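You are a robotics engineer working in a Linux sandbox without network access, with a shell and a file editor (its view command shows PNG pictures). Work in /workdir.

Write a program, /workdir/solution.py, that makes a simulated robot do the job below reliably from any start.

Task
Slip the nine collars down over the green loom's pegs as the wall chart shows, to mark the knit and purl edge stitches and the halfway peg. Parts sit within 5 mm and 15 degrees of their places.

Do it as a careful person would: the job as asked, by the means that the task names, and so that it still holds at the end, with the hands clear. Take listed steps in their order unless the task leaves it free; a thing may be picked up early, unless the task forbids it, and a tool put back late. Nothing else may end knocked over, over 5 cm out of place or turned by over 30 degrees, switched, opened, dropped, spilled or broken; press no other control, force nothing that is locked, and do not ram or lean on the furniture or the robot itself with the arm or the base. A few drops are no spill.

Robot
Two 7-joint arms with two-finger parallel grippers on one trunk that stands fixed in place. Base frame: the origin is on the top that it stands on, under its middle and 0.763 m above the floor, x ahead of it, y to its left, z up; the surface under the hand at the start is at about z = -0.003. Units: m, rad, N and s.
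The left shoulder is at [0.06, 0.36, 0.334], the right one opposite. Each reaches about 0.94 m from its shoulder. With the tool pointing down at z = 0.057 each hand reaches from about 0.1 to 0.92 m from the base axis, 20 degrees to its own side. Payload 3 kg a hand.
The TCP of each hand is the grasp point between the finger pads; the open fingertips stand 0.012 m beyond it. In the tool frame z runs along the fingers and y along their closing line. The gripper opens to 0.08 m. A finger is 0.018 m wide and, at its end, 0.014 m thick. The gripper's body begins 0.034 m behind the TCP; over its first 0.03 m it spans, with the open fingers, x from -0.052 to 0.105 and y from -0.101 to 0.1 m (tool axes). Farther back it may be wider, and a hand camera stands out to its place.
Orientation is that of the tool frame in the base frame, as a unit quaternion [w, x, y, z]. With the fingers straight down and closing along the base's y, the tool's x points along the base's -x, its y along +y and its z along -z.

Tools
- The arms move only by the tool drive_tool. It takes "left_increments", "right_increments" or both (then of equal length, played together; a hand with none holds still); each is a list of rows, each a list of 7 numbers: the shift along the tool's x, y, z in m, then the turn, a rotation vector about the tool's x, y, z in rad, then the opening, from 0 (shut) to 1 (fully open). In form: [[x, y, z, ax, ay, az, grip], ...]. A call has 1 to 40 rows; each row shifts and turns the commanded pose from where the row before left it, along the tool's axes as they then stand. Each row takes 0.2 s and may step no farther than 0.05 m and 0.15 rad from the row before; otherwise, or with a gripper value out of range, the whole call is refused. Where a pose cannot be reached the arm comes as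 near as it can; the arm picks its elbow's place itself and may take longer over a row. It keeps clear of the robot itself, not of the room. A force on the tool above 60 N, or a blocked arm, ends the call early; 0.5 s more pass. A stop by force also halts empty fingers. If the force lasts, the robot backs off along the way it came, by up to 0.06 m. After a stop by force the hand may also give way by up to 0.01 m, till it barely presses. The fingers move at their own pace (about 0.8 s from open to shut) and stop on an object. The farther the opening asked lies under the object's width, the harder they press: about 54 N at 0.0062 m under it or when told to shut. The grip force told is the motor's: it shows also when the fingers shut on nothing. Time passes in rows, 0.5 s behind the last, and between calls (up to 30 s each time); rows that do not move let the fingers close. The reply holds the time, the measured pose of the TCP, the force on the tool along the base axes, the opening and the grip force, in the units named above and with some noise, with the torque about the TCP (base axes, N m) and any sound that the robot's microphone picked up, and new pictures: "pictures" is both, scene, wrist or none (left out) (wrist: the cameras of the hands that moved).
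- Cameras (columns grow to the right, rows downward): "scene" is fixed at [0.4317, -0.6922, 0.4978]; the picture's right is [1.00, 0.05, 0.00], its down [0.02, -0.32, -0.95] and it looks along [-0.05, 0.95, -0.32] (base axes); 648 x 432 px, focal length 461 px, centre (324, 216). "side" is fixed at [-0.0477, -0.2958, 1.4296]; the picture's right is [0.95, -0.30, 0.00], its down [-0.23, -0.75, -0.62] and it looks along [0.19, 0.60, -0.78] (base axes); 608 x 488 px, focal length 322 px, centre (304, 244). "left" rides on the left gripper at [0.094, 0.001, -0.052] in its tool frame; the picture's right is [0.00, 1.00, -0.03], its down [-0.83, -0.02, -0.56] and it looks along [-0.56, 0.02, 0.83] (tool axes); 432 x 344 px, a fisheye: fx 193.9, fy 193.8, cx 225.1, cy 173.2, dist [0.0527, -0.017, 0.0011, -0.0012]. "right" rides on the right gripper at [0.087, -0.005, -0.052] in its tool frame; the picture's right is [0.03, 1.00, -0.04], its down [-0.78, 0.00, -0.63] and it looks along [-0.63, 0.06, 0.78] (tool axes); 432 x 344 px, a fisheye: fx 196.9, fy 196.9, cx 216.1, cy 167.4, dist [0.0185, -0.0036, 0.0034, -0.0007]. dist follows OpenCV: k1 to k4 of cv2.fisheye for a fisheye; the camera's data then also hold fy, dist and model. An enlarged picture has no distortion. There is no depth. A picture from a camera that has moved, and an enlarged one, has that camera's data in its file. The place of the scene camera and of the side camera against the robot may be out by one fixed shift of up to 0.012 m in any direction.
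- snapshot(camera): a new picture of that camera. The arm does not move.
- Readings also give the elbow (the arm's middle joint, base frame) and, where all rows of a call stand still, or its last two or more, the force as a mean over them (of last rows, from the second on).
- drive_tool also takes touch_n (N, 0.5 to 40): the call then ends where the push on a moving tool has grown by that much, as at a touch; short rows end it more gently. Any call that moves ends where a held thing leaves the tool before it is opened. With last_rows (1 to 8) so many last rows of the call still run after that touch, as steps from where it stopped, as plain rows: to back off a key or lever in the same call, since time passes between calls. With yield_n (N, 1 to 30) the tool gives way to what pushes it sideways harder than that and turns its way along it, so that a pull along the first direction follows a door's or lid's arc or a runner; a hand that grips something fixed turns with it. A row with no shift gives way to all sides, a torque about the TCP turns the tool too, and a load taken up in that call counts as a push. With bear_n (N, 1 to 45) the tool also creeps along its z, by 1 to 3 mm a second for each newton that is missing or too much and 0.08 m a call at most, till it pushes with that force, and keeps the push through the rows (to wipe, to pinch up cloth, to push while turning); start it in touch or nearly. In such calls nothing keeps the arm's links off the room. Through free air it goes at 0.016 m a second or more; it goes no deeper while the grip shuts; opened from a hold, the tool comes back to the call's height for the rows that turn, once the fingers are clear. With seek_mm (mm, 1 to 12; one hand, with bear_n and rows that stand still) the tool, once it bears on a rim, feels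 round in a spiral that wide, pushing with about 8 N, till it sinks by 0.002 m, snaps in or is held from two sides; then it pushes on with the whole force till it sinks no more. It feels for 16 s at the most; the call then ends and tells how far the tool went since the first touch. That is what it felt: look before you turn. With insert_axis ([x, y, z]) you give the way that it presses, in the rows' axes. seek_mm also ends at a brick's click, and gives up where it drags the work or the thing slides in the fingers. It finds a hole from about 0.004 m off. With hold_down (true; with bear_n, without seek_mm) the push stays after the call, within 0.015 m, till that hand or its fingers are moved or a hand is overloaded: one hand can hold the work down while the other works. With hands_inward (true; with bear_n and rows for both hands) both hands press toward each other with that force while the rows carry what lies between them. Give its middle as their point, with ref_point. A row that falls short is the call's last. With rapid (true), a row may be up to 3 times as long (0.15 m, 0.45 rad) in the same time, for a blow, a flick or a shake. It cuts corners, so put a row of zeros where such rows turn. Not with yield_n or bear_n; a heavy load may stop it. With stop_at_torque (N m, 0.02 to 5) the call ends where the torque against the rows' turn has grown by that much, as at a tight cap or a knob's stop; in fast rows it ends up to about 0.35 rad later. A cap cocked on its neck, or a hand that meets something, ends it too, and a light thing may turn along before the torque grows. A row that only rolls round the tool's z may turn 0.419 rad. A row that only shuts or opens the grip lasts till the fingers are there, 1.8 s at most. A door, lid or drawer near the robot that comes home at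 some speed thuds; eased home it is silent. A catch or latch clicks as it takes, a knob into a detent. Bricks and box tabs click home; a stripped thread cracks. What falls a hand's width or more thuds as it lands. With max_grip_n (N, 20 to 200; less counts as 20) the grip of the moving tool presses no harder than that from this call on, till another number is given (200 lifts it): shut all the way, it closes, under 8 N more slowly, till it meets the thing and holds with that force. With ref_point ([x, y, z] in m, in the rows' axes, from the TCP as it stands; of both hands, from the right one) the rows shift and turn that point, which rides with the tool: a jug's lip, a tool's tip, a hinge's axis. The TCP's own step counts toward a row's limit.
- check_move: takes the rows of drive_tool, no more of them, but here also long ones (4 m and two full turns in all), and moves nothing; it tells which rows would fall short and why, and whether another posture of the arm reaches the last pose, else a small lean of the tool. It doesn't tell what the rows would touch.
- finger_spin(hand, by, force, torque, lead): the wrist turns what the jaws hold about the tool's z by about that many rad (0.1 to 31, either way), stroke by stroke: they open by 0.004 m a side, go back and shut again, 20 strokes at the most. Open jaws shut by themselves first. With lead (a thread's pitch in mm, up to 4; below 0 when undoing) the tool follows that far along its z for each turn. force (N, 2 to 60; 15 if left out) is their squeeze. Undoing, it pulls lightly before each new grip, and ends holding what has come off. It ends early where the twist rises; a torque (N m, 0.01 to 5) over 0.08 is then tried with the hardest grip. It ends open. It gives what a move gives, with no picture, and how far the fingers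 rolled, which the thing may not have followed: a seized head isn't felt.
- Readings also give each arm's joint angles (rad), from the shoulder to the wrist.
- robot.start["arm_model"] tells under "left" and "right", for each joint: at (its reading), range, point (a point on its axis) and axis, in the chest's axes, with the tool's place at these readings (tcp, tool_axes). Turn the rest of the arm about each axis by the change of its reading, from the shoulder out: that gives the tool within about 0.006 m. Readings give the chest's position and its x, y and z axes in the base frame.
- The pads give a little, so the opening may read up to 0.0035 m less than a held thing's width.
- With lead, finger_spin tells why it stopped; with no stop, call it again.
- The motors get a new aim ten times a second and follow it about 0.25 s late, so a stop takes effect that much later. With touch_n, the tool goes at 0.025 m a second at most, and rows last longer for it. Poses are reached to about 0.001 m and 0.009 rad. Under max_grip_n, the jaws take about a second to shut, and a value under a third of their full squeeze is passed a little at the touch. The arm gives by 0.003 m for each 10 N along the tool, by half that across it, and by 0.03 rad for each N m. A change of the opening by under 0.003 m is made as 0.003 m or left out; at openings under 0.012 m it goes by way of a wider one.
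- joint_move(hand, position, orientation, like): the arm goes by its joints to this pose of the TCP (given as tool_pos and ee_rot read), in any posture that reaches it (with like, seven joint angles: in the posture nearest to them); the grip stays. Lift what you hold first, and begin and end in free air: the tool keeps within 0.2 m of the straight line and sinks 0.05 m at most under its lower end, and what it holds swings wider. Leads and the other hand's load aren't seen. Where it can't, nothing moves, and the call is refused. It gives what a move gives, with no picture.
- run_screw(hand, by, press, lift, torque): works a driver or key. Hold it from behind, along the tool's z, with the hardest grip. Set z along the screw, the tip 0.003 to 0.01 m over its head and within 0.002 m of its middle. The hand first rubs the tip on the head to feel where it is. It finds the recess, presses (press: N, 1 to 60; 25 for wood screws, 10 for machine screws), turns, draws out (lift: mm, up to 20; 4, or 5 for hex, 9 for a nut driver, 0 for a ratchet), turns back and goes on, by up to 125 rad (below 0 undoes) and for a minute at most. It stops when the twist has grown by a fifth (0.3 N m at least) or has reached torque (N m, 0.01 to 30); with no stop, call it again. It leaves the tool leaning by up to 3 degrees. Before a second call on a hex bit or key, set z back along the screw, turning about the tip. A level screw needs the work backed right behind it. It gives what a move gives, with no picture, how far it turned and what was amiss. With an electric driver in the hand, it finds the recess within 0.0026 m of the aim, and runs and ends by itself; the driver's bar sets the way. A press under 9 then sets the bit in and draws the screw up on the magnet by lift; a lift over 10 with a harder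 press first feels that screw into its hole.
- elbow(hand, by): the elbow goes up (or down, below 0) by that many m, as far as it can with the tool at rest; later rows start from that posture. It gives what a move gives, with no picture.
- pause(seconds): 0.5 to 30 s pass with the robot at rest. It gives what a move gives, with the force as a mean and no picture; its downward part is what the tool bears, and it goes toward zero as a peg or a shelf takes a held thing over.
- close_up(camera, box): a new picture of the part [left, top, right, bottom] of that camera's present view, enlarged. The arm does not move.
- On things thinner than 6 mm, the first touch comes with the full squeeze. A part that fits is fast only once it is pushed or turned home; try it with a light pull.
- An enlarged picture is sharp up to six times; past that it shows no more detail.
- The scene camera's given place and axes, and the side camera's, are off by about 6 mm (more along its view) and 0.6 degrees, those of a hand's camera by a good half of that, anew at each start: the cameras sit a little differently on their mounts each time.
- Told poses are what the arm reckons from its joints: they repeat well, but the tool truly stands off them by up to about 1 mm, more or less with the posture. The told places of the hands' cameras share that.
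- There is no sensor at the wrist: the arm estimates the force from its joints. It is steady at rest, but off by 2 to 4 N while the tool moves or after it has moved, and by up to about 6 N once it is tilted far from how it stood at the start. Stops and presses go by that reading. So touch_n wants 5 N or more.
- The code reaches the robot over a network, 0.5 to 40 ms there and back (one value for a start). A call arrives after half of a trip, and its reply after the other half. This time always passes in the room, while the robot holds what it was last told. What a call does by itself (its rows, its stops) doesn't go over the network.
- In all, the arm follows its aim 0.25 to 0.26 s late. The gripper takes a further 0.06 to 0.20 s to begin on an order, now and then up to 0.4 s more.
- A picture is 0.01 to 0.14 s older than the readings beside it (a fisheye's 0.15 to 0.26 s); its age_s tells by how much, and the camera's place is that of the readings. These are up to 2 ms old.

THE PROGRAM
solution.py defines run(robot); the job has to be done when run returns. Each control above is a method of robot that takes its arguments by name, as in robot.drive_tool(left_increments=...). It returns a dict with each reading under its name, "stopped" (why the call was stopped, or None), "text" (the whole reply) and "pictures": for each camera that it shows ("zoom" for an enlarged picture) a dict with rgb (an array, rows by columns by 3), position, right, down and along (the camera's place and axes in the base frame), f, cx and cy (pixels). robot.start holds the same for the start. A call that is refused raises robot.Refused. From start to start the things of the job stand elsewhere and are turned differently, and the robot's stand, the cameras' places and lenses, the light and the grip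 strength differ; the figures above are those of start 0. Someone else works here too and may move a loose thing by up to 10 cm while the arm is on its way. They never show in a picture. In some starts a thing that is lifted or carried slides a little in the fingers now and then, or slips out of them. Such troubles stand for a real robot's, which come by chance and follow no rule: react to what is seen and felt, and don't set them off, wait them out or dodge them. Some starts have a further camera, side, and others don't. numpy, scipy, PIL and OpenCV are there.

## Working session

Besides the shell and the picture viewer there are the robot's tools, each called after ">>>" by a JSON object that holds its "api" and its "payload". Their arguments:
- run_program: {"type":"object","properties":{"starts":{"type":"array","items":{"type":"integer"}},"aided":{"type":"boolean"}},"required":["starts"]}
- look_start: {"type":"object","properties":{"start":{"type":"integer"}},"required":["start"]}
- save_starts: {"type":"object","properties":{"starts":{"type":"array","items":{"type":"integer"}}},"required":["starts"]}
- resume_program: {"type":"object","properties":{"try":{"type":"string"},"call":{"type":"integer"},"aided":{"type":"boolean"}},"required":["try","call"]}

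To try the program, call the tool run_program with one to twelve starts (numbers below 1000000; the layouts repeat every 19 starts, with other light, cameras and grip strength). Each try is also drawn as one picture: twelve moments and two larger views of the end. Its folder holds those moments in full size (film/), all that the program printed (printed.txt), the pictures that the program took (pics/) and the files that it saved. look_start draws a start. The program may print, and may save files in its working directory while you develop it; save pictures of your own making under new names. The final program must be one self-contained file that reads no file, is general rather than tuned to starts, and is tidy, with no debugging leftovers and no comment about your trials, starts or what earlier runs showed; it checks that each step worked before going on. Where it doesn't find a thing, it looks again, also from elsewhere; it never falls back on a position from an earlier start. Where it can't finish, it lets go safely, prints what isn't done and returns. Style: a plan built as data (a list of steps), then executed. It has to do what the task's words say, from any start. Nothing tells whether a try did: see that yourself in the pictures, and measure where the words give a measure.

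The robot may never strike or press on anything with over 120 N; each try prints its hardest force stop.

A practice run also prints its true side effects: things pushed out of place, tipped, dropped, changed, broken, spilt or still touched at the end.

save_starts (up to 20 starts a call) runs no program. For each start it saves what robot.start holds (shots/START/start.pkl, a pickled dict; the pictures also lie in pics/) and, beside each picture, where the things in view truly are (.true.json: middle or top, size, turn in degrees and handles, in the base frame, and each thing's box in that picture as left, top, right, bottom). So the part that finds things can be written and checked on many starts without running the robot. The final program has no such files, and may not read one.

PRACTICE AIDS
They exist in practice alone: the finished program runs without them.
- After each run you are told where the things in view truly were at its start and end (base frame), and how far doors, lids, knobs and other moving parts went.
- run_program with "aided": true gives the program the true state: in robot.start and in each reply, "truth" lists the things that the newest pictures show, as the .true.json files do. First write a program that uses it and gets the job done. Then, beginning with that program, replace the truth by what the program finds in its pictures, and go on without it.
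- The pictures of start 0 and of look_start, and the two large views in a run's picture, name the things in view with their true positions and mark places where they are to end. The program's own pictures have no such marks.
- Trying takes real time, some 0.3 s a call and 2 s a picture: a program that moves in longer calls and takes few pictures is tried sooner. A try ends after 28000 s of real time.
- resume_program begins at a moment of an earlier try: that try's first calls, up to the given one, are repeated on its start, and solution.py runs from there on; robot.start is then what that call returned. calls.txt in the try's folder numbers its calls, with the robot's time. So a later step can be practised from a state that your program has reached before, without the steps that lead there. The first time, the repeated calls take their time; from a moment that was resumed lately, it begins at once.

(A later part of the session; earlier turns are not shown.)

```bash
cd /workdir && sed -n 520,1080p solution.py
```

```text
@dataclass
class Placing:
    """Where a flat shape lies, how it is turned and how large it is."""
    centre: np.ndarray
    yaw: float
    scale: float

    def points(self, shape):
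        return self.centre + self.scale * shape @ turn([0, 0, self.yaw])[:, :2].T


class Loom(Placing):
    """The loom; its centre is at the height of the peg heads."""

    @property
    def heads(self):
        return self.points(PLACES)

    @property
    def foot_z(self):
        return self.centre[2] - HEAD_Z * self.scale

    @property
    def rails(self):
        """Points along the middle of the rails' tops."""
        points = self.points(np.r_[PLACES, (PLACES + np.roll(PLACES, 1, 0)) / 2])
        return points + (RAIL_Z - HEAD_Z) * self.scale * UP

    @property
    def webs(self):
        """Points on the tops of the webs that join the loom's tips to its middle."""
        web = np.linspace(PLACES[HALF - 2:HALF + 1, None], PLACES[33:40], 8).reshape(-1, 2)
        return self.points(np.r_[web, -web]) + (WEB_Z - HEAD_Z) * self.scale * UP

    def seat(self, peg):
        """The middle of a collar that is right down on this peg."""
        return self.heads[peg] + (RAIL_Z + COLLAR_H / 2 - HEAD_Z) * self.scale * UP

    def fitted(self, measured, rescale):
        """The loom that lies best on the measured heads {place: point}."""
        seen = np.array(list(measured.values()))
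        model, flat = PLACES[list(measured)] @ [1, 1j], seen[:, :2] @ [1, 1j]
        spread = model - model.mean()
        gain = np.vdot(spread, flat) / np.vdot(spread, spread)
        gain = gain if rescale else gain / abs(gain) * self.scale
        centre = flat.mean() - gain * model.mean()
        return Loom(np.array([centre.real, centre.imag, np.median(seen[:, 2])]),
                    float(np.angle(gain)), float(abs(gain)))

    def around(self, point, reach):
        return [int(i) for i in np.flatnonzero(norm((self.heads - point)[:, :2]) < reach)]


class Stand(Placing):
    """The collar stand; its centre is on its top."""

    @property
    def pins(self):
        return self.points(PINS) + (PIN_Z - STAND_Z) * self.scale * UP

    @property
    def top(self):
        grid = np.meshgrid(np.linspace(-0.5, 0.5, 56), np.linspace(-0.5, 0.5, 23))
        return self.points(STAND_SIZE * np.stack(grid, -1).reshape(-1, 2))

    def covers(self, point, margin):
        offset = (point - self.centre) @ turn([0, 0, self.yaw])
        return (abs(offset[:2]) < self.scale * STAND_SIZE / 2 + margin).all()

    def outline(self):
        corners = self.points(STAND_SIZE / 2 * [(1, 1), (-1, 1), (-1, -1), (1, -1)])
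        return joined([(np.linspace(a, b, count), np.tile(unit(b - a), (count, 1)))
                       for a, b, count in zip(corners, np.roll(corners, -1, 0), (50, 25) * 2)])

    def pin_outline(self):
        radius, angles = 0.85 * PIN_R * self.scale, np.arange(12) * np.pi / 6
        return joined([arc(pin, radius, *np.eye(3)[:2], angles) for pin in self.pins])

    def refined(self, views):
        """The stand laid on its edges in closer views, turned so that its pins match, or None."""
        def stand(x):
            return Stand(at_height(x, self.centre[2]), x[2], self.scale)

        def match(candidate):
            return agreement(views, lambda view: candidate.pin_outline())

        x = fit_outline(views, lambda view, x: stand(x).outline(), [*self.centre[:2], self.yaw],
                        [4 * MM, 4 * MM, 0.05], (15, 8, 3))
        best = max(stand(x), stand(x + [0, 0, np.pi]), key=match)
        return best if match(best) > 0.25 else None

    def tracked(self, views, place):
        """The stand shifted to where close views of a place show its edges and pins."""
        points, tangents = joined([self.outline(), self.pin_outline()])
        near = norm(points - place) < 0.033
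        if near.sum() < 30:
            return self
        shift, match = best_shift(views, lambda view: (points[near], tangents[near]),
                                  [6 * MM, 6 * MM, 1.2 * MM], 0.4 * MM)
        return replace(self, centre=self.centre + shift * [1, 1, 0]) if match > 0.5 else self


class Ground:
    """A wide view laid flat on a level plane."""
    STEP = 2.5 * MM

    def __init__(self, view, z):
        self.points = at_height(view.place, z) + lattice([0.4, 0.55, 0], self.STEP)[:, :, 0]
        sight = (self.points - view.place) @ view.tool
        self.seen = view.shows(self.points) & (-sight[..., 0] < 2 * sight[..., 2])
        tone = view.tones(self.points)
        self.red, self.green, self.blue = np.moveaxis(tone - np.median(tone[self.seen], 0), -1, 0)

    @cached_property
    def room(self):
        """Per cell: how far the bare table top extends around it."""
        tint = cv2.blur(np.hypot(self.red - self.green, self.blue - self.green), (3, 3))
        bare = (tint < 0.25) & (ndimage.gaussian_gradient_magnitude(self.green, 1) < 0.05)
        return ndimage.distance_transform_edt(bare & self.seen) * self.STEP

    def read(self, image, points):
        cells = np.moveaxis((points - self.points[0, 0])[..., :2] / self.STEP, -1, 0)
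        return ndimage.map_coordinates(image, cells, order=1)

    def locate(self, mask, shape, weights, scales):
        """Centre, yaw and scale at which weighted points cover the mask best, and how well."""
        wide, fine = (cv2.GaussianBlur(np.float32(mask & self.seen), (0, 0), s) for s in (3, 1.5))
        half, guesses = int(1.2 * norm(shape).max() / self.STEP), []
        for yaw in np.radians(np.arange(-180, 0, 3)):
            for scale in scales:
                cells = Placing(np.zeros(3), yaw, scale / self.STEP).points(shape)[:, :2]
                kernel = np.zeros((2 * half + 1, 2 * half + 1), np.float32)
                np.add.at(kernel, tuple(np.rint(cells + half).astype(int).T), weights)
                cover = cv2.filter2D(wide, -1, kernel, borderType=cv2.BORDER_CONSTANT)
                centre = self.points.reshape(-1, 3)[cover.argmax()]
                guesses.append((cover.max(), [*centre[:2], yaw, scale]))

        def miss(x, image):
            return -weights @ self.read(image, Placing(at_height(x, 0), *x[2:]).points(shape))

        x = np.array(max(guesses)[1])
        for image in (wide, fine):
            simplex = np.vstack([x, x + np.diag([0.004, 0.004, 0.02, 0.02])])
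            best = optimize.minimize(miss, x, args=(image,), method="Nelder-Mead",
                                     options={"initial_simplex": simplex})
            x = best.x
        return x[:2], x[2], x[3], -best.fun


def find_loom(view, table_z):
    """The rough place of the green loom in a wide view from above, or None."""
    ground = Ground(view, table_z + RAIL_Z)
    green = ground.green - ground.blue > np.maximum(0.3, 3 * (ground.red - ground.green))
    weights = np.ones(COUNT) / COUNT
    centre, yaw, scale, cover = ground.locate(green, PLACES, weights, (0.92, 1, 1.08))
    if cover < 0.55 or not 0.8 < scale < 1.2:
        return None
    return Loom(at_height(centre, table_z + HEAD_Z * scale), yaw, scale)


def find_stand(view, loom, table_z):
    """The rough place of the brown stand near the loom in a wide view from above, or None."""
    scale, z = loom.scale, table_z + STAND_Z * loom.scale
    ground = Ground(view, z)
    brown = (ground.red - ground.green > 0.08) & (ground.red - ground.blue > 0.12)
    brown &= (ground.green < -0.15) & (ground.points[..., 0] > 0)
    brown &= norm(ground.points - loom.centre) < 0.42
    shape = lattice([*STAND_SIZE / 2 + 12 * MM, 0], 3 * MM).reshape(-1, 3)[:, :2]
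    inside = (abs(shape) < STAND_SIZE / 2).all(1)
    weights = inside / inside.sum() - ~inside / (~inside).sum()
    centre, yaw, _, cover = ground.locate(brown, shape, weights, [scale])
    return Stand(at_height(centre, z), yaw, scale) if cover > 0.45 else None


def peg_near(views, head, scale):
    """The shift to the likeliest peg right by this head, and its match."""
    return best_shift(views, lambda view: peg_outline(view, head, scale),
                      [1.8 * MM, 1.8 * MM, 1.2 * MM], 0.3 * MM)


def places_at(end):
    """The places on both sides of the tip peg that comes before this end place."""
    return [(end + i) % COUNT for i in range(-6, 6)]


def measure_pegs(views, loom, end, reach):
    """The heads {place: point} that all views show at one end, within reach of the loom's.

    The rails' pegs look alike when counted one off; the tip peg settles which is which.
    """
    heads, scale, places = loom.heads, loom.scale, places_at(end)
    shifts = lattice(reach, 1 * MM).reshape(-1, 3)
    weights, match = {end: 0, (end - 1) % COUNT: 3}, 0
    for view, place in product(views, places):
        slack = round(0.8 * MM * view.picture["f"] / norm(heads[place] - view.place))
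        outline = peg_outline(view, heads[place], scale)
        match = match + weights.get(place, 1) * view.match(outline, shifts, slack)
    heads, measured = heads + shifts[match.argmax()], {}
    for place in places:
        shift, match = peg_near(views, heads[place], scale)
        head = fit_outline(views, lambda view, x: peg_outline(view, x, scale, stem=False),
                           heads[place] + shift, [1 * MM] * 3, (3, 2))
        worst = min(agreement([view], lambda v: peg_outline(v, head, scale)) for view in views)
        if match > 0.5 and worst > 0.3:
            measured[place] = head
    return measured if peg_near(views, heads[end - 1], scale)[1] > 0.35 else {}


# ---------------------------------------------------------------- the collars

CIRCLE = np.arange(24) * np.pi / 12
SIDE_ON = 1.15  # from this slant on, a collar's hole no longer shows
POSES = [UP, *(heading(a) for a in np.arange(10) * np.pi / 10),
         *(unit(heading(a) + UP) for a in np.arange(10) * np.pi / 5)]


@dataclass(eq=False)
class Collar:
    """A collar's pose, with its colour and its outline's match once it has been measured."""
    centre: np.ndarray
    axis: np.ndarray
    scale: float
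    colour: str = None
    match: float = 0.0

    @property
    def upright(self):
        return abs(self.axis[2]) > np.cos(0.3)

    @property
    def half_height(self):
        return self.extent(UP) / 2

    def extent(self, direction):
        cos = min(abs(self.axis @ direction), 1.0)
        return self.scale * (COLLAR_H * cos + 2 * COLLAR_R * np.sqrt(1 - cos ** 2))

    def overlaps(self, other):
        return norm((other.centre - self.centre)[:2]) < 7.5 * MM

    def resting_at(self, view, z):
        """The collar moved along the line of sight till it rests on a surface of this height."""
        sight = self.centre - view.place
        drop = z + self.half_height - view.place[2]
        return replace(self, centre=view.place + sight * drop / sight[2])

    def facing(self, view):
        """Its axis and its radius toward the camera, the direction across, and the view's slant."""
        eye = unit(view.place - self.centre)
        axis = self.axis if self.axis @ eye > 0 else -self.axis
        near = unit(eye - (eye @ axis) * axis)
        return axis, near, np.cross(axis, near), np.arccos(min(eye @ axis, 1.0))

    def outline(self, view, slant=None):
        """Its silhouette and, unless the slant is side-on, its near face with the hole."""
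        axis, near, across, own_slant = self.facing(view)
        slant = own_slant if slant is None else slant
        radius, half = COLLAR_R * self.scale, COLLAR_H * self.scale / 2 * axis
        front = np.linspace(-1.35, 1.35, 14)
        parts = [arc(self.centre + half, radius, -near, across, front),
                 arc(self.centre - half, radius, near, across, front)]
        along = np.linspace(-0.8, 0.8, 9 if slant > 0.6 else 3)[:, None] * half
        parts += [(self.centre + side * radius * across + along, np.tile(axis, (len(along), 1)))
                  for side in (-1, 1)]
        if slant < SIDE_ON:
            parts += [arc(self.centre + half, radius, near, across, front[1::2]),
                      arc(self.centre + half, MOUTH_R * self.scale, near, across, CIRCLE)]
        return joined(parts)

    def surface(self, view):
        """Points on its near face, or on its side where that shows more."""
        axis, near, across, slant = self.facing(view)
        half = COLLAR_H * self.scale / 2 * axis
        if slant < 0.8:
            return arc(self.centre + half, 0.84 * COLLAR_R * self.scale, near, across, CIRCLE)[0]
        return joined([arc(self.centre + part * half, COLLAR_R * self.scale, near, across,
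                           np.linspace(-0.7, 0.7, 8)) for part in (-0.6, 0, 0.6)])[0]

    def tint(self, views, enough=0.5):
        """The colour of its surface in these views, if enough of it has that of a collar."""
        tones = np.concatenate([view.tones(self.surface(view)) for view in views])
        red, blue = tones[:, 0] - tones[:, 1], tones[:, 2] - tones[:, 1]
        if np.mean((blue > 0.25) & (blue > red) & (red > 0)) > enough:
            return "purple"
        if np.mean((red > 0.35) & (red - blue > 0.7)) > enough:
            return "orange"
        return "white" if np.mean((abs(red) < 0.22) & (abs(blue + 0.11) < 0.29)) > 0.5 else None

    def blending(self, view):
        """On how many sides its own tone goes on beyond it, as with a pattern and not a thing."""
        around = np.stack([arc(self.centre, radius, *view.axes[:2], CIRCLE)[0]
                           for radius in np.linspace(1.5, 2.7, 10) * COLLAR_R * self.scale])
        unlike = norm(view.tones(around) - np.median(view.tones(self.surface(view)), 0))
        return np.mean(unlike.min(0) < 0.2)

    def stands_out(self, views):
        return self.match > 0.63 or np.mean([self.blending(view) for view in views]) < 0.36

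    def support(self, view):
        """How well its outline lies on edges; its weakest side, or its hole, counts half."""
        pixels, _, doubled = view.trace(self.outline(view))
        hits = (view.read(view.directions, pixels) * doubled).sum(-1)
        bearings = unit(pixels - view.project(self.centre))
        sides = np.exp(6 * bearings @ bearings.T)
        weakest = (sides @ hits / sides.sum(1)).min()
        if self.facing(view)[3] < SIDE_ON:
            weakest = min(weakest, hits[-len(CIRCLE):].mean())
        return (hits.mean() + weakest) / 2

    def refined(self, views):
        """The collar laid on the nearest edges; only several views can change its height."""
        _, near, across, _ = self.facing(views[0])

        def collar(x):
            return Collar(self.centre + x[:3], unit(self.axis + x[3] * near + x[4] * across),
                          self.scale)

        rise, searches = (MM, (6, 4, 2)) if len(views) > 1 else (0.1 * MM, (4, 3, 2))
        slants = {view: self.facing(view)[3] for view in views}
        found = collar(fit_outline(views, lambda view, x: collar(x).outline(view, slants[view]),
                                   np.zeros(5), [MM, MM, rise, 0.1, 0.1], searches))
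        return replace(found, colour=found.tint(views),
                       match=float(np.mean([found.support(view) for view in views])))


def likeliest(views, guesses):
    """The collar that fits the views best, from one rough guess for each of POSES."""
    others = sorted(guesses[1:], key=lambda guess: -guess.match)[:2]
    upright, *others = (guess.refined(views) for guess in [guesses[0], *others])
    other = max(others, key=lambda collar: collar.match)
    return other if other.match > upright.match + 0.1 else upright


def find_collars(view, centre, scale):
    """The collars that a view from above shows on the level around centre."""
    shifts, peaks, found = lattice([20 * MM, 20 * MM, 0], 0.4 * MM)[:, :, 0], [], []
    for middle in centre + lattice([0.08, 0.08, 0], 0.04).reshape(-1, 3):
        match = np.max([view.match(Collar(middle, axis, scale).outline(view), shifts)
                        for axis in POSES], 0) * view.shows(middle + shifts, 12)
        best = (match > 0.45) & (match == ndimage.maximum_filter(match, 15))
        peaks += zip(match[best], middle + shifts[best])
    for _, place in sorted(peaks, key=lambda peak: -peak[0])[:40]:
        if all(norm(place - other.centre) > 7 * MM for other in found):
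            collar = measure_collar([view], place, [2.5 * MM, 2.5 * MM, 0], scale)
            if collar:
                found.append(collar)
    return found


def measure_collar(views, place, reach, scale, enough=0.33):
    """The collar that the views show within reach of the place, or None."""
    guesses = []
    for axis in POSES:
        shift, match = best_shift(views, Collar(place, axis, scale).outline, reach, 0.5 * MM)
        guesses.append(Collar(place + shift, axis, scale, match=match))
    collar = likeliest(views, guesses)
    return collar if collar.colour and collar.match > enough else None


def colour_on(views, seat, scale):
    """The colour of the collar that is down at this seat on a peg, or None."""
    shift, match = best_shift(views, Collar(seat + MM * UP, UP, scale).outline,
                              [1.6 * MM, 1.6 * MM, 3.2 * MM], 0.4 * MM)
    collar = Collar(seat + MM * UP + shift, UP, scale).refined(views)
    off = collar.centre - seat
    down = match > 0.4 and norm(off[:2]) < 3 * MM and off[2] < 6 * MM
    return collar.tint(views, enough=0.3) if down else None


def measure_hold(view, held, gap):
    """How far a collar held upright has shifted and leans in the fingers, and the match."""
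    centre, closing, found = view.tcp + view.tool @ held.centre, view.tool[:, 1], []
    scale = 0.96 * held.scale  # its rounded edges shorten the silhouette
    flattening = 1 - min((gap + 0.5 * MM) / (2 * COLLAR_R * scale), 1)
    for lean in np.linspace(-0.6, 0.6, 13):
        axis = view.tool @ [np.sin(lean), 0, np.cos(lean)]
        points, tangents = Collar(centre, axis, scale).outline(view, SIDE_ON)
        aside = (points - centre) @ closing
        points -= flattening * aside[:, None] * closing
        free = abs(aside) < 0.85 * COLLAR_R * scale
        shift, match = drift(view, (points[free], tangents[free]), [0.6 * MM, 5 * MM])
        found.append((shift, lean, match))
    return max(found, key=lambda fit: fit[2] - 0.2 * abs(fit[1]))


def hangs_on_pad(view, held, gap):
    """Whether a collar that was held upright has gone along with one of the opened fingers."""
    aside = np.array([0, gap / 2 - COLLAR_R * held.scale, 0])
    fits = (measure_hold(view, replace(held, centre=held.centre + side * aside), gap)
            for side in (1, -1))
    return any(match > 0.72 and norm(shift) < 2.5 * MM for shift, _, match in fits)


# ---------------------------------------------------------------- room for the fingers

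@dataclass
class Grasp:
    """A pose of the upright tool around a collar."""
    tcp: np.ndarray
    yaw: float
    span: float   # of the collar between the fingers, as it lies
    width: float  # once the fingers have turned it straight
    merit: float
    firm: bool = True


def posts(tops, radius):
    """Obstacles as upright posts: rows of x, y, the top's z and the radius."""
    return np.c_[np.reshape(tops, (-1, 3)), np.full(len(tops), radius)]


def clearance(obstacles, tcp, yaw, span, width):
    """The least room between the obstacles and the fingers as they close from span to width."""
    x, y, z = ((obstacles[:, :3] - tcp) @ tool_axes(yaw)).T
    inner = (width - SQUEEZES[0]) / 2
    outer = (span + PLAY) / 2 + FINGER_THICK + 0.5 * np.maximum(-z - 5 * MM, 0)
    beyond = np.stack([abs(x) - FINGER_HALF_WIDTH, np.maximum(inner - abs(y), abs(y) - outer)], -1)
    distance = norm(np.maximum(beyond, 0)) + np.minimum(beyond.max(-1), 0)
    return np.min(distance - obstacles[:, 3], initial=4 * MM)


def plan_grasp(arm, collar, obstacles, offsets, wanted_yaw, avoided_yaws=()):
    """The roomiest grasp with the collar at one of these offsets along the tool's x, or None.

    Offsets near the first are preferred. A collar that is not upright is gripped across its
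    axis or, failing that, by its faces.
    """
    foot = collar.centre[2] - collar.half_height
    z = max(foot + TIP_LIFT, collar.centre[2] - 2.5 * MM) + TIP_Z
    distance = norm(obstacles[:, :2] - collar.centre[:2])
    near = obstacles[(3.5 * MM < distance) & (distance < 0.05) & (obstacles[:, 2] > foot + 4 * MM)]
    grasps = []
    for yaw in arm.yaws(collar.centre, 93):
        span = width = 2 * COLLAR_R * collar.scale
        cost = 0.15 * MM * abs(yaw - wanted_yaw)
        cost += 2 * MM * sum(abs(np.sin(yaw - avoided)) < 0.25 for avoided in avoided_yaws)
        if not collar.upright:
            closing = heading(yaw + np.pi / 2)
            askew, span = abs(collar.axis @ closing), collar.extent(closing)
            width = width if askew < 0.45 else COLLAR_H * collar.scale
            cost += np.interp(askew, [0, 0.45, 0.8, 1], [0, 6.5 * MM, 6.5 * MM, 4.5 * MM])
        for offset in offsets:
            tcp = at_height(collar.centre + offset * heading(yaw), z)
            room = clearance(near, tcp, yaw, span, width)
            if room > -2.5 * MM and arm.allows(tcp, yaw):
                merit = min(room, 3 * room - 2 * MM) - cost - 0.4 * abs(offset - offsets[0])
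                merit -= max(abs(offset) - 4.5 * MM, 0)  # only the pads' edges would hold it
                grasps.append(Grasp(tcp, yaw, span, width, merit))
    return max(grasps, key=lambda grasp: grasp.merit, default=None)


def plan_pinch(arm, collar, z, *around):
    """A grasp of what a collar between the rails shows above the height z, or None.

    It either brings the collar out or squeezes it through to the table.
    """
    if collar.centre[2] + collar.half_height < z + 1 * MM:
        return None
    top = Collar(collar.centre, UP, 0.85 * collar.scale)
    top.centre = at_height(collar.centre, z - TIP_LIFT + top.half_height)
    grasp = plan_grasp(arm, top, *around)
    if not grasp or grasp.merit < -4 * MM:
        return None
    span = collar.extent(heading(grasp.yaw + np.pi / 2))
    return replace(grasp, span=span, merit=grasp.merit - 20 * MM, firm=False)


# ---------------------------------------------------------------- the job

OVERVIEWS = np.array([(0.39, 0.1, 0.28), (0.36, 0.0, 0.33), (0.43, 0.17, 0.33)])
PARKING, RESTING = np.array([(0.36, 0.63, 0.45), (0.44, 0.12, 0.2)])
SWINGS = (0.0, 0.6, -0.6, 1.1, -1.1)


def end_of(peg):
    return HALF if abs(peg - HALF) < HALF / 2 else 0


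def pegs_at(end):
    return [peg for peg in CHART if end_of(peg) == end]


class Job:
    """What is known of the table, and the actions on it."""

    def __init__(self, robot):
        self.arms = [Arm(robot, name) for name in ("left", "right")]
        self.setback_kinds = Failed, robot.Refused, ValueError, cv2.error
        self.arm = self.loom = self.stand = self.ground = None
        self.surveyed, self.table_z = False, np.inf
        self.fresh_end = None  # the loom's end (place 0 or HALF) that this arm measured last
        self.marks = {}        # peg of the chart -> colour of the collar seen down on it
        self.checked = set()   # the loom's ends looked over since anything was last handled
        self.loose = []        # collars seen elsewhere
        self.stations = []     # places not yet searched for collars
        self.suspects = []     # places where a collar may just have been left
        self.misses = []       # place and yaw of grasps that did not work
        self.held = None       # the collar between the fingers, in the tool frame
        self.aside = np.zeros(3)  # how far the loom has been moved to uncover collars
        self.setbacks = 0

    @property
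    def swing(self):
        """After each setback, things are looked at from another side."""
        return SWINGS[self.setbacks % len(SWINGS)]

    @property
    def overview(self):
        return OVERVIEWS[self.setbacks % len(OVERVIEWS)], 0.0, 0.5

    @property
    def travel_z(self):
        """The TCP's height at which a held collar clears the pegs."""
        return self.loom.centre[2] + 26 * MM if self.loom else 0.06

    def is_marked(self, peg):
        return self.marks.get(peg) == COLOURS[CHART[peg]]

    def is_checked(self, end):
        return end in self.checked

    def is_loom_back(self):
        return norm(self.aside) < 5 * MM

    def seated(self, pegs):
        return [Collar(self.loom.seat(peg), UP, self.loom.scale, self.marks[peg]) for peg in pegs]

    def is_placed(self, collar):
        return any(map(collar.overlaps, self.seated(filter(self.is_marked, CHART))))

    def is_by_rail(self, collar):
        """Whether the collar lies down in the loom's slot or close beside the loom."""
        low = collar.centre[2] < self.loom.foot_z + 14 * MM
        return low and bool(self.loom.around(collar.centre, 30 * MM))

    def is_real(self, collar, views):
        """Whether it is a thing that rests on something, and not a print, a pattern or a key."""
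        height = collar.centre[2] - collar.half_height - self.table_z
        rests = (height < 2.5 * MM or self.loom.around(collar.centre, 35 * MM)
                 or self.stand and self.stand.covers(collar.centre, 15 * MM))
        return height > -4 * MM and (rests or collar.match > 0.55) and collar.stands_out(views)

    def in_bounds(self, point, margin=0.0):
        """Whether a collar can have got here, from the stand or on its way to the pegs."""
        areas = [(self.loom, 0.19), (self.stand, 0.23) if self.stand else (self.loom, 0.35)]
        near = any(norm((point - thing.centre)[:2]) < reach + margin for thing, reach in areas)
        return near and 0 < point[0] < self.loom.centre[0] + 0.13 + margin

    def obstacles(self, collar):
        """All that may be in the fingers' way, but for this collar."""
        loom, scale = self.loom, self.loom.scale
        tops = [loom.seat(peg) + COLLAR_H / 2 * UP for peg in self.marks]
        parts = [posts(loom.heads[1:] + HEAD_R * UP, HEAD_R * scale), posts(tops, COLLAR_R * scale),
                 posts(loom.rails, RAIL_R * scale), posts(loom.webs, 0.75 * RAIL_R * scale)]
        if self.stand:
            parts += [posts(self.stand.pins, PIN_R * scale), posts(self.stand.top, 0.0)]
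        for other in self.others(collar):
            radius = (1 if other.upright else 1.2) * COLLAR_R * scale
            parts.append(posts([other.centre + 12 * MM * UP], radius))
        return np.concatenate(parts)
```

```bash
cd /workdir && sed -n 1080,1590p solution.py
```

```text
        return np.concatenate(parts)

    def others(self, collar):
        """The loose collars that were seen well, but for this one."""
        return [other for other in self.loose if other is not collar and other.match > 0.5]

    # ------------------------------------------------------------ choosing an arm

    def park(self, arm):
        if arm is self.arm:
            arm.travel(*self.overview)
        arm.travel(PARKING * [1, arm.side, 1], 0.8 * arm.side)

    def arm_for(self, point, *later):
        """The arm that best reaches the point and, if it can, the later ones too."""
        return min(self.arms, key=lambda arm: (
            arm.strain(point) > 0.04,
            sum(map(arm.strain, [point, *later])) + 0.02 * (arm is not self.arm)))

    def use(self, arm):
        """Work with this arm from now on, with the other out of the way."""
        if arm is not self.arm:
            self.park(next(other for other in self.arms if other is not arm))
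            self.arm, self.fresh_end = arm, None
            arm.travel(*self.overview)
        if not arm.calibrated:
            arm.travel(*self.overview)
            arm.calibrate()

    # ------------------------------------------------------------ looking

    def survey(self):
        """Find the loom, the stand and the collars on and around the stand."""
        self.use(self.arm or min(self.arms, key=lambda arm: norm(arm.tcp - OVERVIEWS[0])))
        self.arm.opening = FULL_GAP
        self.arm.travel(*self.overview)
        view = self.arm.snapshot()
        rough = find_loom(view, self.loom.foot_z if self.loom else -3 * MM)
        if not rough:
            raise Failed("the loom is not in sight")
        self.use(self.arm_for(rough.heads[HALF], rough.heads[0]))
        self.measure_loom(rough)
        self.ground = Ground(view, self.table_z)
        self.stand = find_stand(view, self.loom, self.table_z)
        base = self.stand or self.loom
        middle = at_height(base.centre, self.table_z + 10 * MM)
        grid = lattice([0.3, 0.3, 0], 0.15).reshape(-1, 3) + [0.075, 0, 0]
        grid = middle + grid[norm(grid).argsort()] @ turn([0, 0, -base.yaw])
        views = [self.look_down(place) for place in grid[:2]]
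        self.stand, self.loose = self.stand and self.stand.refined(views), []
        if not self.stand and self.setbacks < len(OVERVIEWS):
            raise Failed("the stand is not in sight")
        for view, place in zip(views, grid):
            self.note_collars(view, place)
        for place in self.suspects:
            if norm((grid[:2] - place)[:, :2]).min() > 0.06:
                self.search(at_height(place, middle[2]))
        ends = [at_height(self.loom.heads[places_at(end)].mean(0), middle[2]) for end in (0, HALF)]
        self.stations, self.suspects, self.surveyed = [*grid[:2], *ends, *grid[2:]], [], True

    def view_end(self, loom, end, reach, swing):
        """Views of one end of the loom, and the peg heads measured in them."""
        middle = loom.heads[places_at(end)].mean(0) - 12 * MM * UP
        for extra in (0.0, 0.35):
            views = self.arm.look_twice(middle, 0.06, swing + extra)
            heads = measure_pegs(views, loom, end, reach)
            if len(heads) >= 7:
                return views, heads
        raise Failed("the loom's pegs are not where they were expected")

    def measure_loom(self, rough):
        """Measure both ends of the loom and tell them apart by the missing peg at the arrow."""
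        heads, pegged = {}, {}
        for end in (HALF, 0):
            views, seen = self.view_end(rough, end, [14 * MM] * 3, self.swing)
            head = rough.fitted(seen, rescale=False).heads[end]
            _, pegged[end] = peg_near(views, head, rough.scale)
            heads |= seen
        if abs(pegged[0] - pegged[HALF]) < 0.17 or min(pegged.values()) > 0.45:
            raise Failed("it is unclear which end of the loom bears the arrow")
        loom = rough.fitted(heads, rescale=True)
        misfits = [norm((loom.heads[place] - head)[:2]) for place, head in heads.items()]
        if np.mean(misfits) > 1.2 * MM:
            raise Failed("the loom's two ends do not fit together")
        loom.yaw += np.pi * (pegged[0] > pegged[HALF])
        self.loom, self.fresh_end = loom, None
        if loom.foot_z < self.table_z + 2 * MM:  # else it has come to lie on something
            self.table_z = loom.foot_z

    def inspect(self, end, expected=()):
        """Measure one end of the loom and note its collars; the expected pegs must show marked."""
        unseen, reach = set(expected), [6 * MM, 6 * MM, 3 * MM]
        for swing in SWINGS[:3]:
            views, heads = self.view_end(self.loom, end, reach, self.swing + swing)
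            if 0 in heads:
                raise Failed("the loom is not where it was")
            self.loom, self.fresh_end = self.loom.fitted(heads, rescale=False), end
            for peg in pegs_at(end):
                colour = colour_on(views, self.loom.seat(peg), self.loom.scale)
                if colour:
                    self.marks[peg] = colour
                if colour and self.is_marked(peg):
                    unseen.discard(peg)
            if not unseen:
                return
        for peg in filter(self.is_marked, unseen):
            del self.marks[peg]
        raise Failed(f"the right collar does not show on pegs {sorted(unseen)}")

    def look_down(self, place):
        if self.arm.strain(place) > 0.1:
            self.use(self.arm_for(place))
        return self.arm.look_down(place, self.swing)

    def search(self, place):
        """Look for collars around a place, keeping the hand off the things behind the loom."""
        if self.in_bounds(place, 0.06):
            place = np.minimum(place, [self.loom.centre[0] + 0.05, np.inf, np.inf])
            with suppress(OutOfReach):
                self.note_collars(self.look_down(place), place)

    def note_collars(self, view, place):
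        """Add the collars that a view from above shows around a place to the loose ones."""
        loom = self.loom
        for seen in find_collars(view, place, loom.scale):
            collar = seen.resting_at(view, self.table_z + STAND_Z * loom.scale)
            on_stand = self.stand and self.stand.covers(collar.centre, 1 * MM)
            if not on_stand and not loom.around(collar.centre, 12 * MM):
                collar = seen.resting_at(view, self.table_z)
            twins = [other for other in self.loose if other.overlaps(collar)]
            new = not self.is_placed(collar) and all(twin.match < collar.match for twin in twins)
            if new and self.in_bounds(collar.centre):
                self.add_loose(collar)

    def add_loose(self, collar):
        self.loose = [collar, *(other for other in self.loose if not other.overlaps(collar))]

    def look_closely(self, guess):
        """Replace a loose collar by what two close views show of it; returns that, or None."""
        self.loose.remove(guess)
        try:
            views = self.arm.look_twice(guess.centre, 0.036, self.swing)
        except OutOfReach:
            return None
        collar = measure_collar(views, guess.centre, [7 * MM, 7 * MM, 13 * MM], guess.scale)
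        self.stand = self.stand and self.stand.tracked(views, guess.centre)
        if not collar and self.is_by_rail(guess):  # the rails may hide it but from right above
            views = [self.look_down(guess.centre)]
            collar = measure_collar(views, guess.centre, [4 * MM, 4 * MM, 0], guess.scale, 0.47)
        if not collar or self.is_placed(collar) or not self.is_real(collar, views):
            return None
        self.add_loose(collar)
        return collar

    def choose(self, colour, peg):
        """Find and measure a loose collar of this colour, with the arm for it in use."""
        head = self.loom.heads[peg]

        def rank(collar):
            arm = self.arm_for(collar.centre, head)
            grasp = self.grasp_for(arm, collar)
            merit = grasp.merit if grasp else -1.0
            in_the_way = bool(self.loom.around(collar.centre, 15 * MM))
            return (merit > -2 * MM, collar.match > 0.45, in_the_way, arm is self.arm,
                    collar.upright, merit)

        passed = []
        while True:
            choices = [c for c in self.loose if c.colour == colour and c not in passed]
            if choices:
                guess = max(choices, key=rank)
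                self.use(self.arm_for(guess.centre, head))
                collar = self.look_closely(guess)
                if collar and collar.colour == colour:
                    if self.grasp_for(self.arm, collar):
                        return collar
                    passed.append(collar)
            elif self.stations:
                self.search(self.stations.pop(0))
            elif any(map(self.is_by_rail, passed)):
                return max(filter(self.is_by_rail, passed), key=lambda collar: collar.match)
            else:
                raise Failed(f"no loose {colour} collar is in sight and in reach")

    def hold_in(self, view):
        """Where the held collar's lower mouth is in the tool frame; fails unless it is upright."""
        shift, lean, match = measure_hold(view, self.held, self.arm.gap)
        if match < 0.42:
            raise Failed("the collar does not show between the fingers")
        if norm(shift) > 2.2 * MM or abs(lean) > 0.25:
            raise Failed("the collar has moved between the fingers")
        slide = shift @ view.tool * [0.6, 1, 2]  # it slides down more readily than sideways
        return self.held.centre + slide + [0, 0, COLLAR_H * self.held.scale / 2]

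    # ------------------------------------------------------------ handling

    def grasp_for(self, arm, collar):
        offsets = MM * np.array([0 if collar.upright else -2.5, 0, -2.5, 2.5, -4.5, 4.5, -6.5, 6.5])
        avoided = [yaw for place, yaw in self.misses if norm((place - collar.centre)[:2]) < 6 * MM]
        if len(avoided) > 1 and self.is_by_rail(collar):
            return None
        around = self.obstacles(collar), offsets, arm.bearing(collar.centre)
        grasp = plan_grasp(arm, collar, *around, avoided)
        if grasp or avoided or not self.loom.around(collar.centre, 20 * MM):
            return grasp
        return plan_pinch(arm, collar, self.loom.rails[0, 2], *around)

    def pick(self, collar):
        """Grip a collar lightly and lift it clear."""
        arm, grasp = self.arm, self.grasp_for(self.arm, collar)
        if not grasp:
            raise Failed("the collar is out of reach")
        self.misses.append((collar.centre, grasp.yaw))
        self.checked.clear()
        arm.opening = grasp.span + PLAY
        arm.approach(grasp.tcp, grasp.yaw, self.travel_z)
        if arm.lower(grasp.tcp) > 3 * MM:
            raise Failed("the fingers met something beside the collar")
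        for squeeze in SQUEEZES:
            if arm.grip(grasp.width - squeeze):
                break
            arm.grip(grasp.span + PLAY)
        else:
            raise Failed("the fingers do not feel the collar")
        self.held = replace(collar, centre=(collar.centre - arm.tcp) @ arm.axes * [1, 0, 1],
                            axis=collar.axis @ arm.axes)
        self.loose = [other for other in self.loose if other is not collar]
        self.carry(arm.rise, self.travel_z)
        if collar.upright:
            self.hold_in(arm.look_at_hold(self.held))
        self.misses.pop()

    def carry(self, move, *target):
        """Make a move with the held collar; where the hold wavers, go on only if it is back."""
        for _ in range(TRIES):
            with suppress(Slipped):
                return move(*target)
            if not self.arm.settles(pressing=True):
                break
        raise Failed("the collar slipped in the fingers")

    def release_on_peg(self):
        """Let go of the collar; if it hangs on a pad, open wider and wipe it off on the rail."""
        arm, loom = self.arm, self.loom
        arm.grip(2 * COLLAR_R * loom.scale + RELEASE_PLAY)
        held, self.held = self.held, None
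        arm.rise(loom.centre[2] + 8 * MM)
        if hangs_on_pad(arm.look_at_hold(held), held, arm.gap):
            arm.grip(arm.opening + 3 * MM)
            arm.lower(at_height(arm.aim, loom.rails[0, 2] + TIP_Z))
        arm.rise(self.travel_z)
        arm.opening += RELEASE_PLAY  # the jaws make only large changes exactly

    def slip_on(self, peg):
        """Carry the held collar to a peg, slip it well down over the head and let go."""
        arm, loom = self.arm, self.loom
        head, pegs = loom.heads[peg], posts(loom.heads[1:], HEAD_R * loom.scale)
        grasp = plan_grasp(arm, Collar(head - 10 * MM * UP, UP, loom.scale), pegs,
                           self.held.centre[:1], arm.yaw)
        if not grasp:
            raise Failed(f"peg {peg} is out of reach")
        self.carry(arm.travel, at_height(grasp.tcp, self.travel_z), grasp.yaw)
        view = arm.look(head + 4 * MM * UP, 0.036)
        mouth = self.hold_in(view)
        in_view = [i for i in loom.around(head, 0.036)
                   if i and (loom.heads[i] - head) @ heading(grasp.yaw) < 5 * MM]
        shift, match = drift(view, joined([peg_outline(view, loom.heads[i], loom.scale)
                                           for i in in_view]), [3 * MM, 3 * MM])
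        if match < 0.3 or norm(shift) > 2.5 * MM:
            raise Failed("the loom is not where it was")
        head += shift + drift(view, peg_outline(view, head + shift, loom.scale), [0.6 * MM] * 2)[0]
        down = head - 14 * MM * UP - view.tool @ mouth
        if arm.lower(down) > 4 * MM and arm.lower(down, pace=1 * MM) > 11 * MM:
            raise Failed(f"the collar does not go over peg {peg}")
        self.release_on_peg()

    def free_spots(self, tilt, taker):
        """Bare spots in reach of the taker, each with a yaw of the hand, the best first."""
        arm, ground, below = self.arm, self.ground, at_height(self.arm.aim, self.table_z)
        spots = below + lattice([0.36, 0.42, 0], 0.015).reshape(-1, 3)
        spots = np.array([spot for spot in spots if 0.1 < spot[0] < self.loom.centre[0] + 0.05
                          and max(arm.strain(spot), taker.strain(spot)) < 0.03
                          and self.in_bounds(spot, -0.02)])
        things = KDTree(self.obstacles(None)[:, :2])

        def room(points, enough):
            bare = np.minimum(ground.read(ground.room, points), enough)
            return np.minimum(bare, things.query(points[:, :2])[0] - 6 * MM)

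        options, bearings = [], np.array([arm.bearing(spot) for spot in spots])
        for swing in np.linspace(-1.4, 1.4, 9):
            yaws = bearings + swing
            merit = room(spots, 0.04) - 0.05 * norm(spots - arm.aim) - MM * abs(yaws - arm.yaw)
            if tilt:
                merit += room(spots + 0.078 * np.array([heading(yaw) for yaw in yaws]), 0.03)
            options += zip(merit, spots, yaws)
        for _, spot, yaw in sorted(options, key=lambda option: -option[0]):
            if arm.allows(spot, yaw) and arm.allows(spot, yaw, tilt):
                yield spot, yaw

    def set_down(self, tilt, taker):
        """Put the held collar on a free spot of the table, with the hand so tilted."""
        for spot, yaw in islice(self.free_spots(tilt, taker), 0, 150, 3):
            axes = tool_axes(yaw, tilt)
            collar = replace(self.held, centre=axes @ self.held.centre, axis=axes @ self.held.axis)
            tip, box, body = HAND_CORNERS @ axes[2]
            z = spot[2] + MM - min(collar.centre[2] - collar.half_height, tip, box)
            if self.loom.around(spot + 0.06 * heading(yaw), 0.12):
                z = max(z, self.loom.centre[2] + 6 * MM - body)
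            tcp = at_height(spot - collar.centre, z)
            above = at_height(tcp, self.travel_z), yaw, tilt
            if self.arm.can_take([above, (tcp, yaw, tilt)]):
                self.carry(self.arm.travel, *above)
                self.arm.lower(tcp)
                self.arm.grip(self.arm.opening + 2 * RELEASE_PLAY)
                self.held = None
                if tilt:  # a collar that clings to a pad falls once the hand is upright again
                    self.arm.go([(self.arm.aim + 3 * MM * UP, yaw, 0.0)])
                    self.arm.rest()
                self.arm.rise(self.travel_z)
                return
        raise Failed("there is no free spot on the table")

    def lay_ready(self, taker):
        """Put the held collar down, on its face if it can be turned, and find it there again."""
        lying = abs(self.held.axis @ tool_axes(0, RIGHTING_TILT)[2]) > abs(self.held.axis[2]) + 0.2
        self.set_down(RIGHTING_TILT if lying else 0.0, taker)
        self.search(at_height(self.arm.tcp, self.table_z + 5 * MM))

    def move_loom(self, shift):
        """Lift the loom by the two pegs at its middle and set it down so far aside.

        While a collar could be under it, it is let go just above the table, not pressed down.
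        """
        self.use(self.arm_for(self.loom.centre))
        self.inspect(0)
        self.checked.clear()
        arm, loom = self.arm, self.loom
        spare = 0.0 if all(map(self.is_marked, CHART)) else 1.7 * COLLAR_R * loom.scale
        across = 2 * (loom.heads[MIDDLE_PEG] - loom.centre)
        tcp = at_height(loom.centre, loom.rails[0, 2] + TIP_LIFT + TIP_Z)
        bearing = arm.bearing(tcp)
        yaw = min((yaw for yaw in arm.yaws(tcp, 93) if arm.allows(tcp + shift, yaw)),
                  key=lambda yaw: abs(unit(across) @ heading(yaw)) + 0.03 * abs(yaw - bearing))
        arm.opening = wide = norm(across) + 14 * MM
        arm.travel(at_height(tcp, self.travel_z), yaw)
        if arm.lower(tcp) > 3 * MM:
            raise Failed("the fingers met something on the loom")
        try:
            arm.grip(norm(across) - MM)
            if arm.gap < norm(across):
                raise Failed("the fingers do not hold the loom")
            arm.go([(place + 35 * MM * UP, yaw, 0.0) for place in (tcp, tcp + shift)], 4 * MM)
        finally:
            arm.lower(at_height(arm.aim, tcp[2] + spare))
            arm.grip(wide)
            moved = at_height(arm.tcp - tcp, 0)
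            self.loom, self.aside = replace(loom, centre=loom.centre + moved), self.aside + moved
        arm.rise(self.travel_z)
        self.survey()

    def best_loom_shift(self, collar, ground):
        """A shift of the loom that leaves room to grip the collar and covers little else."""
        arm, loom, obstacles = self.arm, self.loom, self.obstacles(collar)
        body = KDTree(np.r_[loom.rails, loom.webs][:, :2])

        def room(points, shift=0.0):
            return body.query((points - shift)[..., :2])[0]

        clutter = ground.points[ground.seen & (ground.room == 0)]
        clutter = clutter[abs(room(clutter) - 0.065) < 0.04]

        def frees(shift):
            return (room(collar.centre, shift) > max(room(collar.centre) + 8 * MM, 24 * MM)
                    and (not self.stand or room(self.stand.top, shift).min() > 11 * MM)
                    and arm.strain(loom.centre + shift) < 0.03)

        def cost(shift):
            covered = np.sqrt(np.maximum(1 - room(clutter, shift) / 0.02, 0).sum()) * Ground.STEP
            buried = sum(room(other.centre, shift) < 16 * MM for other in self.others(collar))
            grasp = plan_grasp(arm, collar, obstacles + [*shift, 2 * MM], [0.0], arm.yaw)
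            merit = grasp.merit if grasp else -12 * MM
            return norm(shift) + 8 * covered + 0.015 * buried - 5 * merit

        places = lattice([0.09, 0.09, 0], 5 * MM).reshape(-1, 3)
        shifts = list(filter(frees, places[norm(places) < 0.09] - self.aside))
        if not shifts:
            raise Failed("there is no room to move the loom away from the collar")
        return min(shifts, key=cost)

    def uncover(self, collar):
        """Move the loom away from a collar that lies in its slot or too close beside it."""
        self.use(self.arm_for(self.loom.centre))
        arm, above = self.arm, self.loom.centre + 0.29 * UP
        arm.travel(*arm.vantage(above, 0.16, -arm.bearing(above), tilt=0.5, sides=[0])[0])
        shift = self.best_loom_shift(collar, Ground(arm.snapshot(), self.table_z))
        self.suspects, self.misses = [collar.centre], []
        self.move_loom(shift)

    # ------------------------------------------------------------ the steps of the plan

    def mark(self, peg):
        """Get a collar of the chart's colour down on the peg."""
        colour = COLOURS[CHART[peg]]
        for _ in range(STEP_TRIES):
            if self.is_marked(peg):
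                return
            if peg in self.marks:
                wrong, = self.seated([peg])
                del self.marks[peg]
                self.pick(wrong)
                self.lay_ready(self.arm)
            collar, head = self.choose(colour, peg), self.loom.heads[peg]
            grasp = self.grasp_for(self.arm, collar)
            if not grasp:
                self.uncover(collar)
                continue
            if not collar.upright or not grasp.firm or self.arm.strain(head) > 0.04:
                self.pick(collar)
                self.lay_ready(self.arm_for(head) if collar.upright else self.arm)
                continue
            if self.fresh_end != end_of(peg):
                self.inspect(end_of(peg))
            if peg not in self.marks:
                self.pick(collar)
                self.slip_on(peg)
                self.inspect(end_of(peg), [peg])
        if not self.is_marked(peg):
            raise Failed(f"no {colour} collar came to stand upright within reach")

    def put_loom_back(self):
        if not self.is_loom_back():
            self.move_loom(-self.aside)

    def check(self, end):
        """See that the collars at this end of the loom are still down on their pegs."""
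        self.inspect(end, list(filter(self.is_marked, pegs_at(end))))
        self.checked.add(end)

    def get_clear(self):
        """Lift the hand, and put down what it may still hold."""
        if self.arm:
            self.arm.rise(self.travel_z)
            self.suspects = self.suspects[-2:] + [self.arm.tcp]
        if self.held:
            self.set_down(0.0, self.arm)
            self.suspects.append(self.arm.tcp)

    def attempt(self, step):
        """Carry out a step; after a setback, try again with a fresh look at everything."""
        for _ in range(STEP_TRIES if self.setbacks < PATIENCE else 1):
            try:
                if not self.surveyed:
                    self.get_clear()
                    self.survey()
                step.action(self, *step.arguments)
                return
            except self.setback_kinds as reason:
                print(f"Setback ({step.text}): {reason}")
                self.setbacks, self.surveyed = self.setbacks + 1, False

    def withdraw(self):
        """End with empty hands, well above the table."""
        for _ in range(TRIES):
            try:
                self.get_clear()
                if self.arm:
                    self.arm.travel(RESTING, 0.0, 0.5)
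                return
            except self.setback_kinds as reason:
                print(f"Setback (withdrawing): {reason}")


@dataclass
class Step:
    text: str
    action: callable
    test: callable
    arguments: tuple = ()

    def is_done(self, job):
        return self.test(job, *self.arguments)


PLAN = [
    *(Step(f"{kind} collar on peg {peg}", Job.mark, Job.is_marked, (peg,))
      for peg, kind in CHART.items()),
    Step("loom back in its place", Job.put_loom_back, Job.is_loom_back),
    Step("check of the halfway peg", Job.check, Job.is_checked, (HALF,)),
    Step("check of the edge pegs", Job.check, Job.is_checked, (0,)),
]


def run(robot):
    job = Job(robot)
    for step in PLAN * ROUNDS:
        if not step.is_done(job):
            job.attempt(step)
    job.withdraw()
    undone = [step.text for step in PLAN if not step.is_done(job)]
    if undone:
        print("Not done: " + "; ".join(undone))
    else:
        print("All nine collars are down on their pegs.")
```

```bash
cd /workdir && cat dev/near.py && cat dev/brief.py && cat dev/st.py && cat dev/fin.py && ls shots | wc -l && ls shots/0 shots/0/pics && ls runs/072_start6
```

```text
_so=Job.slip_on; _n=0
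_SP=[[(.103,-.199),(.06,-.185),(.14,-.212),(.085,-.19)],[(.10,0.0),(.085,-.06),(.05,-.10),(.105,.03)],[(.05,-.15),(.09,.19),(.07,.11),(.13,.205)]]
def _s(self,peg):
    global _n
    if _n<3:
        rng=np.random.default_rng(int(self.loom.centre[0]*1e7)+_n); x,y=_SP[_n][rng.integers(4)]; _n+=1; a=self.arm
        p=np.array([x,y,self.table_z+.0145])
        ys=[w for w in a.yaws(p,47) if a.allows(p,w)]
        if not ys: p[1]*=-1; ys=[w for w in a.yaws(p,47) if a.allows(p,w)]
        if ys:
            w=min(ys,key=lambda w:abs(w-np.median(ys))); back=a.aim.copy(),a.yaw
            self.carry(a.approach,p,w,self.travel_z); a.lower(p); a.grip(a.opening+.01); self.held=None; a.rise(self.travel_z); a.travel(np.array([.3,0,.07]),back[1])
            _LOG.append(['DROP',[p],None,None]); raise Failed(f'{a.name} left it at {p.round(3)}')
    _so(self,peg)
Job.slip_on=_s
PLAN=PLAN[8:11]; PATIENCE=10
from lib import *
for run in sys.argv[1:]:
  if not glob.glob(run+'/log.pkl'): continue
  L=log(run); print('\n==',run,L[-1][2] if L[-1][0]=='usage' else '',end='')
  for i,(n,a,r,x) in enumerate(L):
    f=isinstance(r,str) and r.startswith('FAILED')
    if n=='pick': print(f'\n{i} {a[1].colour[0]}{"" if a[1].upright else "L"} ({a[1].centre[0]*1000:.0f},{a[1].centre[1]*1000:.0f},{a[1].centre[2]*1000:.0f}) mer{L[i+1][2].merit*1000:.1f}' if L[i+1][2] else f'\n{i} nograsp',end=' ')
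    elif n=='DROP': print('DROP',a[0][:2]*1000,end=' ')
    elif n=='survey': print(f'\n{i} survey',end=' ')
    elif n=='slip_on': print(f'>{a[1]}',end=' ')
    elif n=='move_loom': print(f'\n{i} MOVE',a[1]*1000,end=' ')
    elif n=='set_down': print(f'DOWN{a[1]}',end=' ')
    if f: print('[F]',end=' '); continue
    if n=='grip' and (a[1]<.0135 or not r): print(f'g{a[1]*1000:.1f}:{x[0]*1000:.1f}/{x[1]:.0f}{"" if r else "!"}',end=' ')
    elif n=='lower': e=(x[3]-a[1])*1000; print(f'lo{norm(e[:2]):.1f},{e[2]:.0f}'+(f'/{x[1]:.0f}N' if x[1]>.5 else ''),end=' ')
    elif n=='hangs_on_pad': print('HANGS' if r else '',' '.join(f'{norm(e[2][0])*1000:.0f}:{e[2][2]:.1f}' for e in L[i+1:i+3] if e[0]=='measure_hold' and e[2][2]>.35),end=' ')
    elif n=='measure_hold' and 'hangs_on_pad' not in (L[i-1][0],L[i-2][0]): s=r[0]@a[0].tool*1000; print(f'{n[0]}h{np.sign(s[0])*norm(s[::2]):.1f},{r[1]:.1f},{r[2]:.2f}'.replace('0.','.'),end=' ')
    elif n=='drift' and a[2][0]>MM: print(f'dr{norm(r[0])*1000:.1f}',end=' ')
    elif n=='measure_collar' and not r: print(f'(none{i})',end=' ')
    elif n=='stop': print('STOP',r.split(':')[-1][:24],end=' ')
    elif n=='measure_pegs' and r and a[3][2]<4*MM:
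        d=norm(np.mean([r[p]-a[1].heads[p] for p in r],0)[:2])*1000
        if d>1.2: print(f'loom{d:.1f}',end=' ')
print()
from lib import *
import re
for run in sys.argv[1:]:
    L=log(run); print('==',run)
    for i,(n,a,r,x) in enumerate(L):
        if n=='stop':
            t=a[3]; f=re.search(a[0]+r'_ft_force: (\[.*?\])',t); tm=re.search(r'time_s: ([\d.]+)',t)
            print(i,tm and tm[1],a[0],np.round(a[2]*1000,1),f and f[1],r[:170])
import sys,glob,cv2,numpy as np
from vis0 import save
ims=[]
for run in sys.argv[1:]:
    fs=sorted(glob.glob(run+'/pics/*zoom.png'),key=lambda f:int(f.split('/')[-1].split('_')[0]))
    for f in (fs[-3],fs[-1]):
        im=cv2.imread(f)[...,::-1]; im=np.clip(255*(im/255.)**.6*1.1,0,255).astype(np.uint8)
        im=cv2.resize(im[60:420,36:396],(200,200),interpolation=cv2.INTER_AREA); cv2.putText(im,run.split('start')[1],(3,14),0,.5,(255,0,0)); ims.append(im)
save('v/a.png',ims,6)
20
shots/0:
pics
start.pkl

shots/0/pics:
000_left.json
000_left.png
000_left.true.json
000_right.json
000_right.png
000_right.true.json
000_scene.json
000_scene.png
000_scene.true.json
000_side.json
000_side.png
000_side.true.json
calls.txt
film
film.png
log.pkl
pics
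printed.txt
solution.py
```

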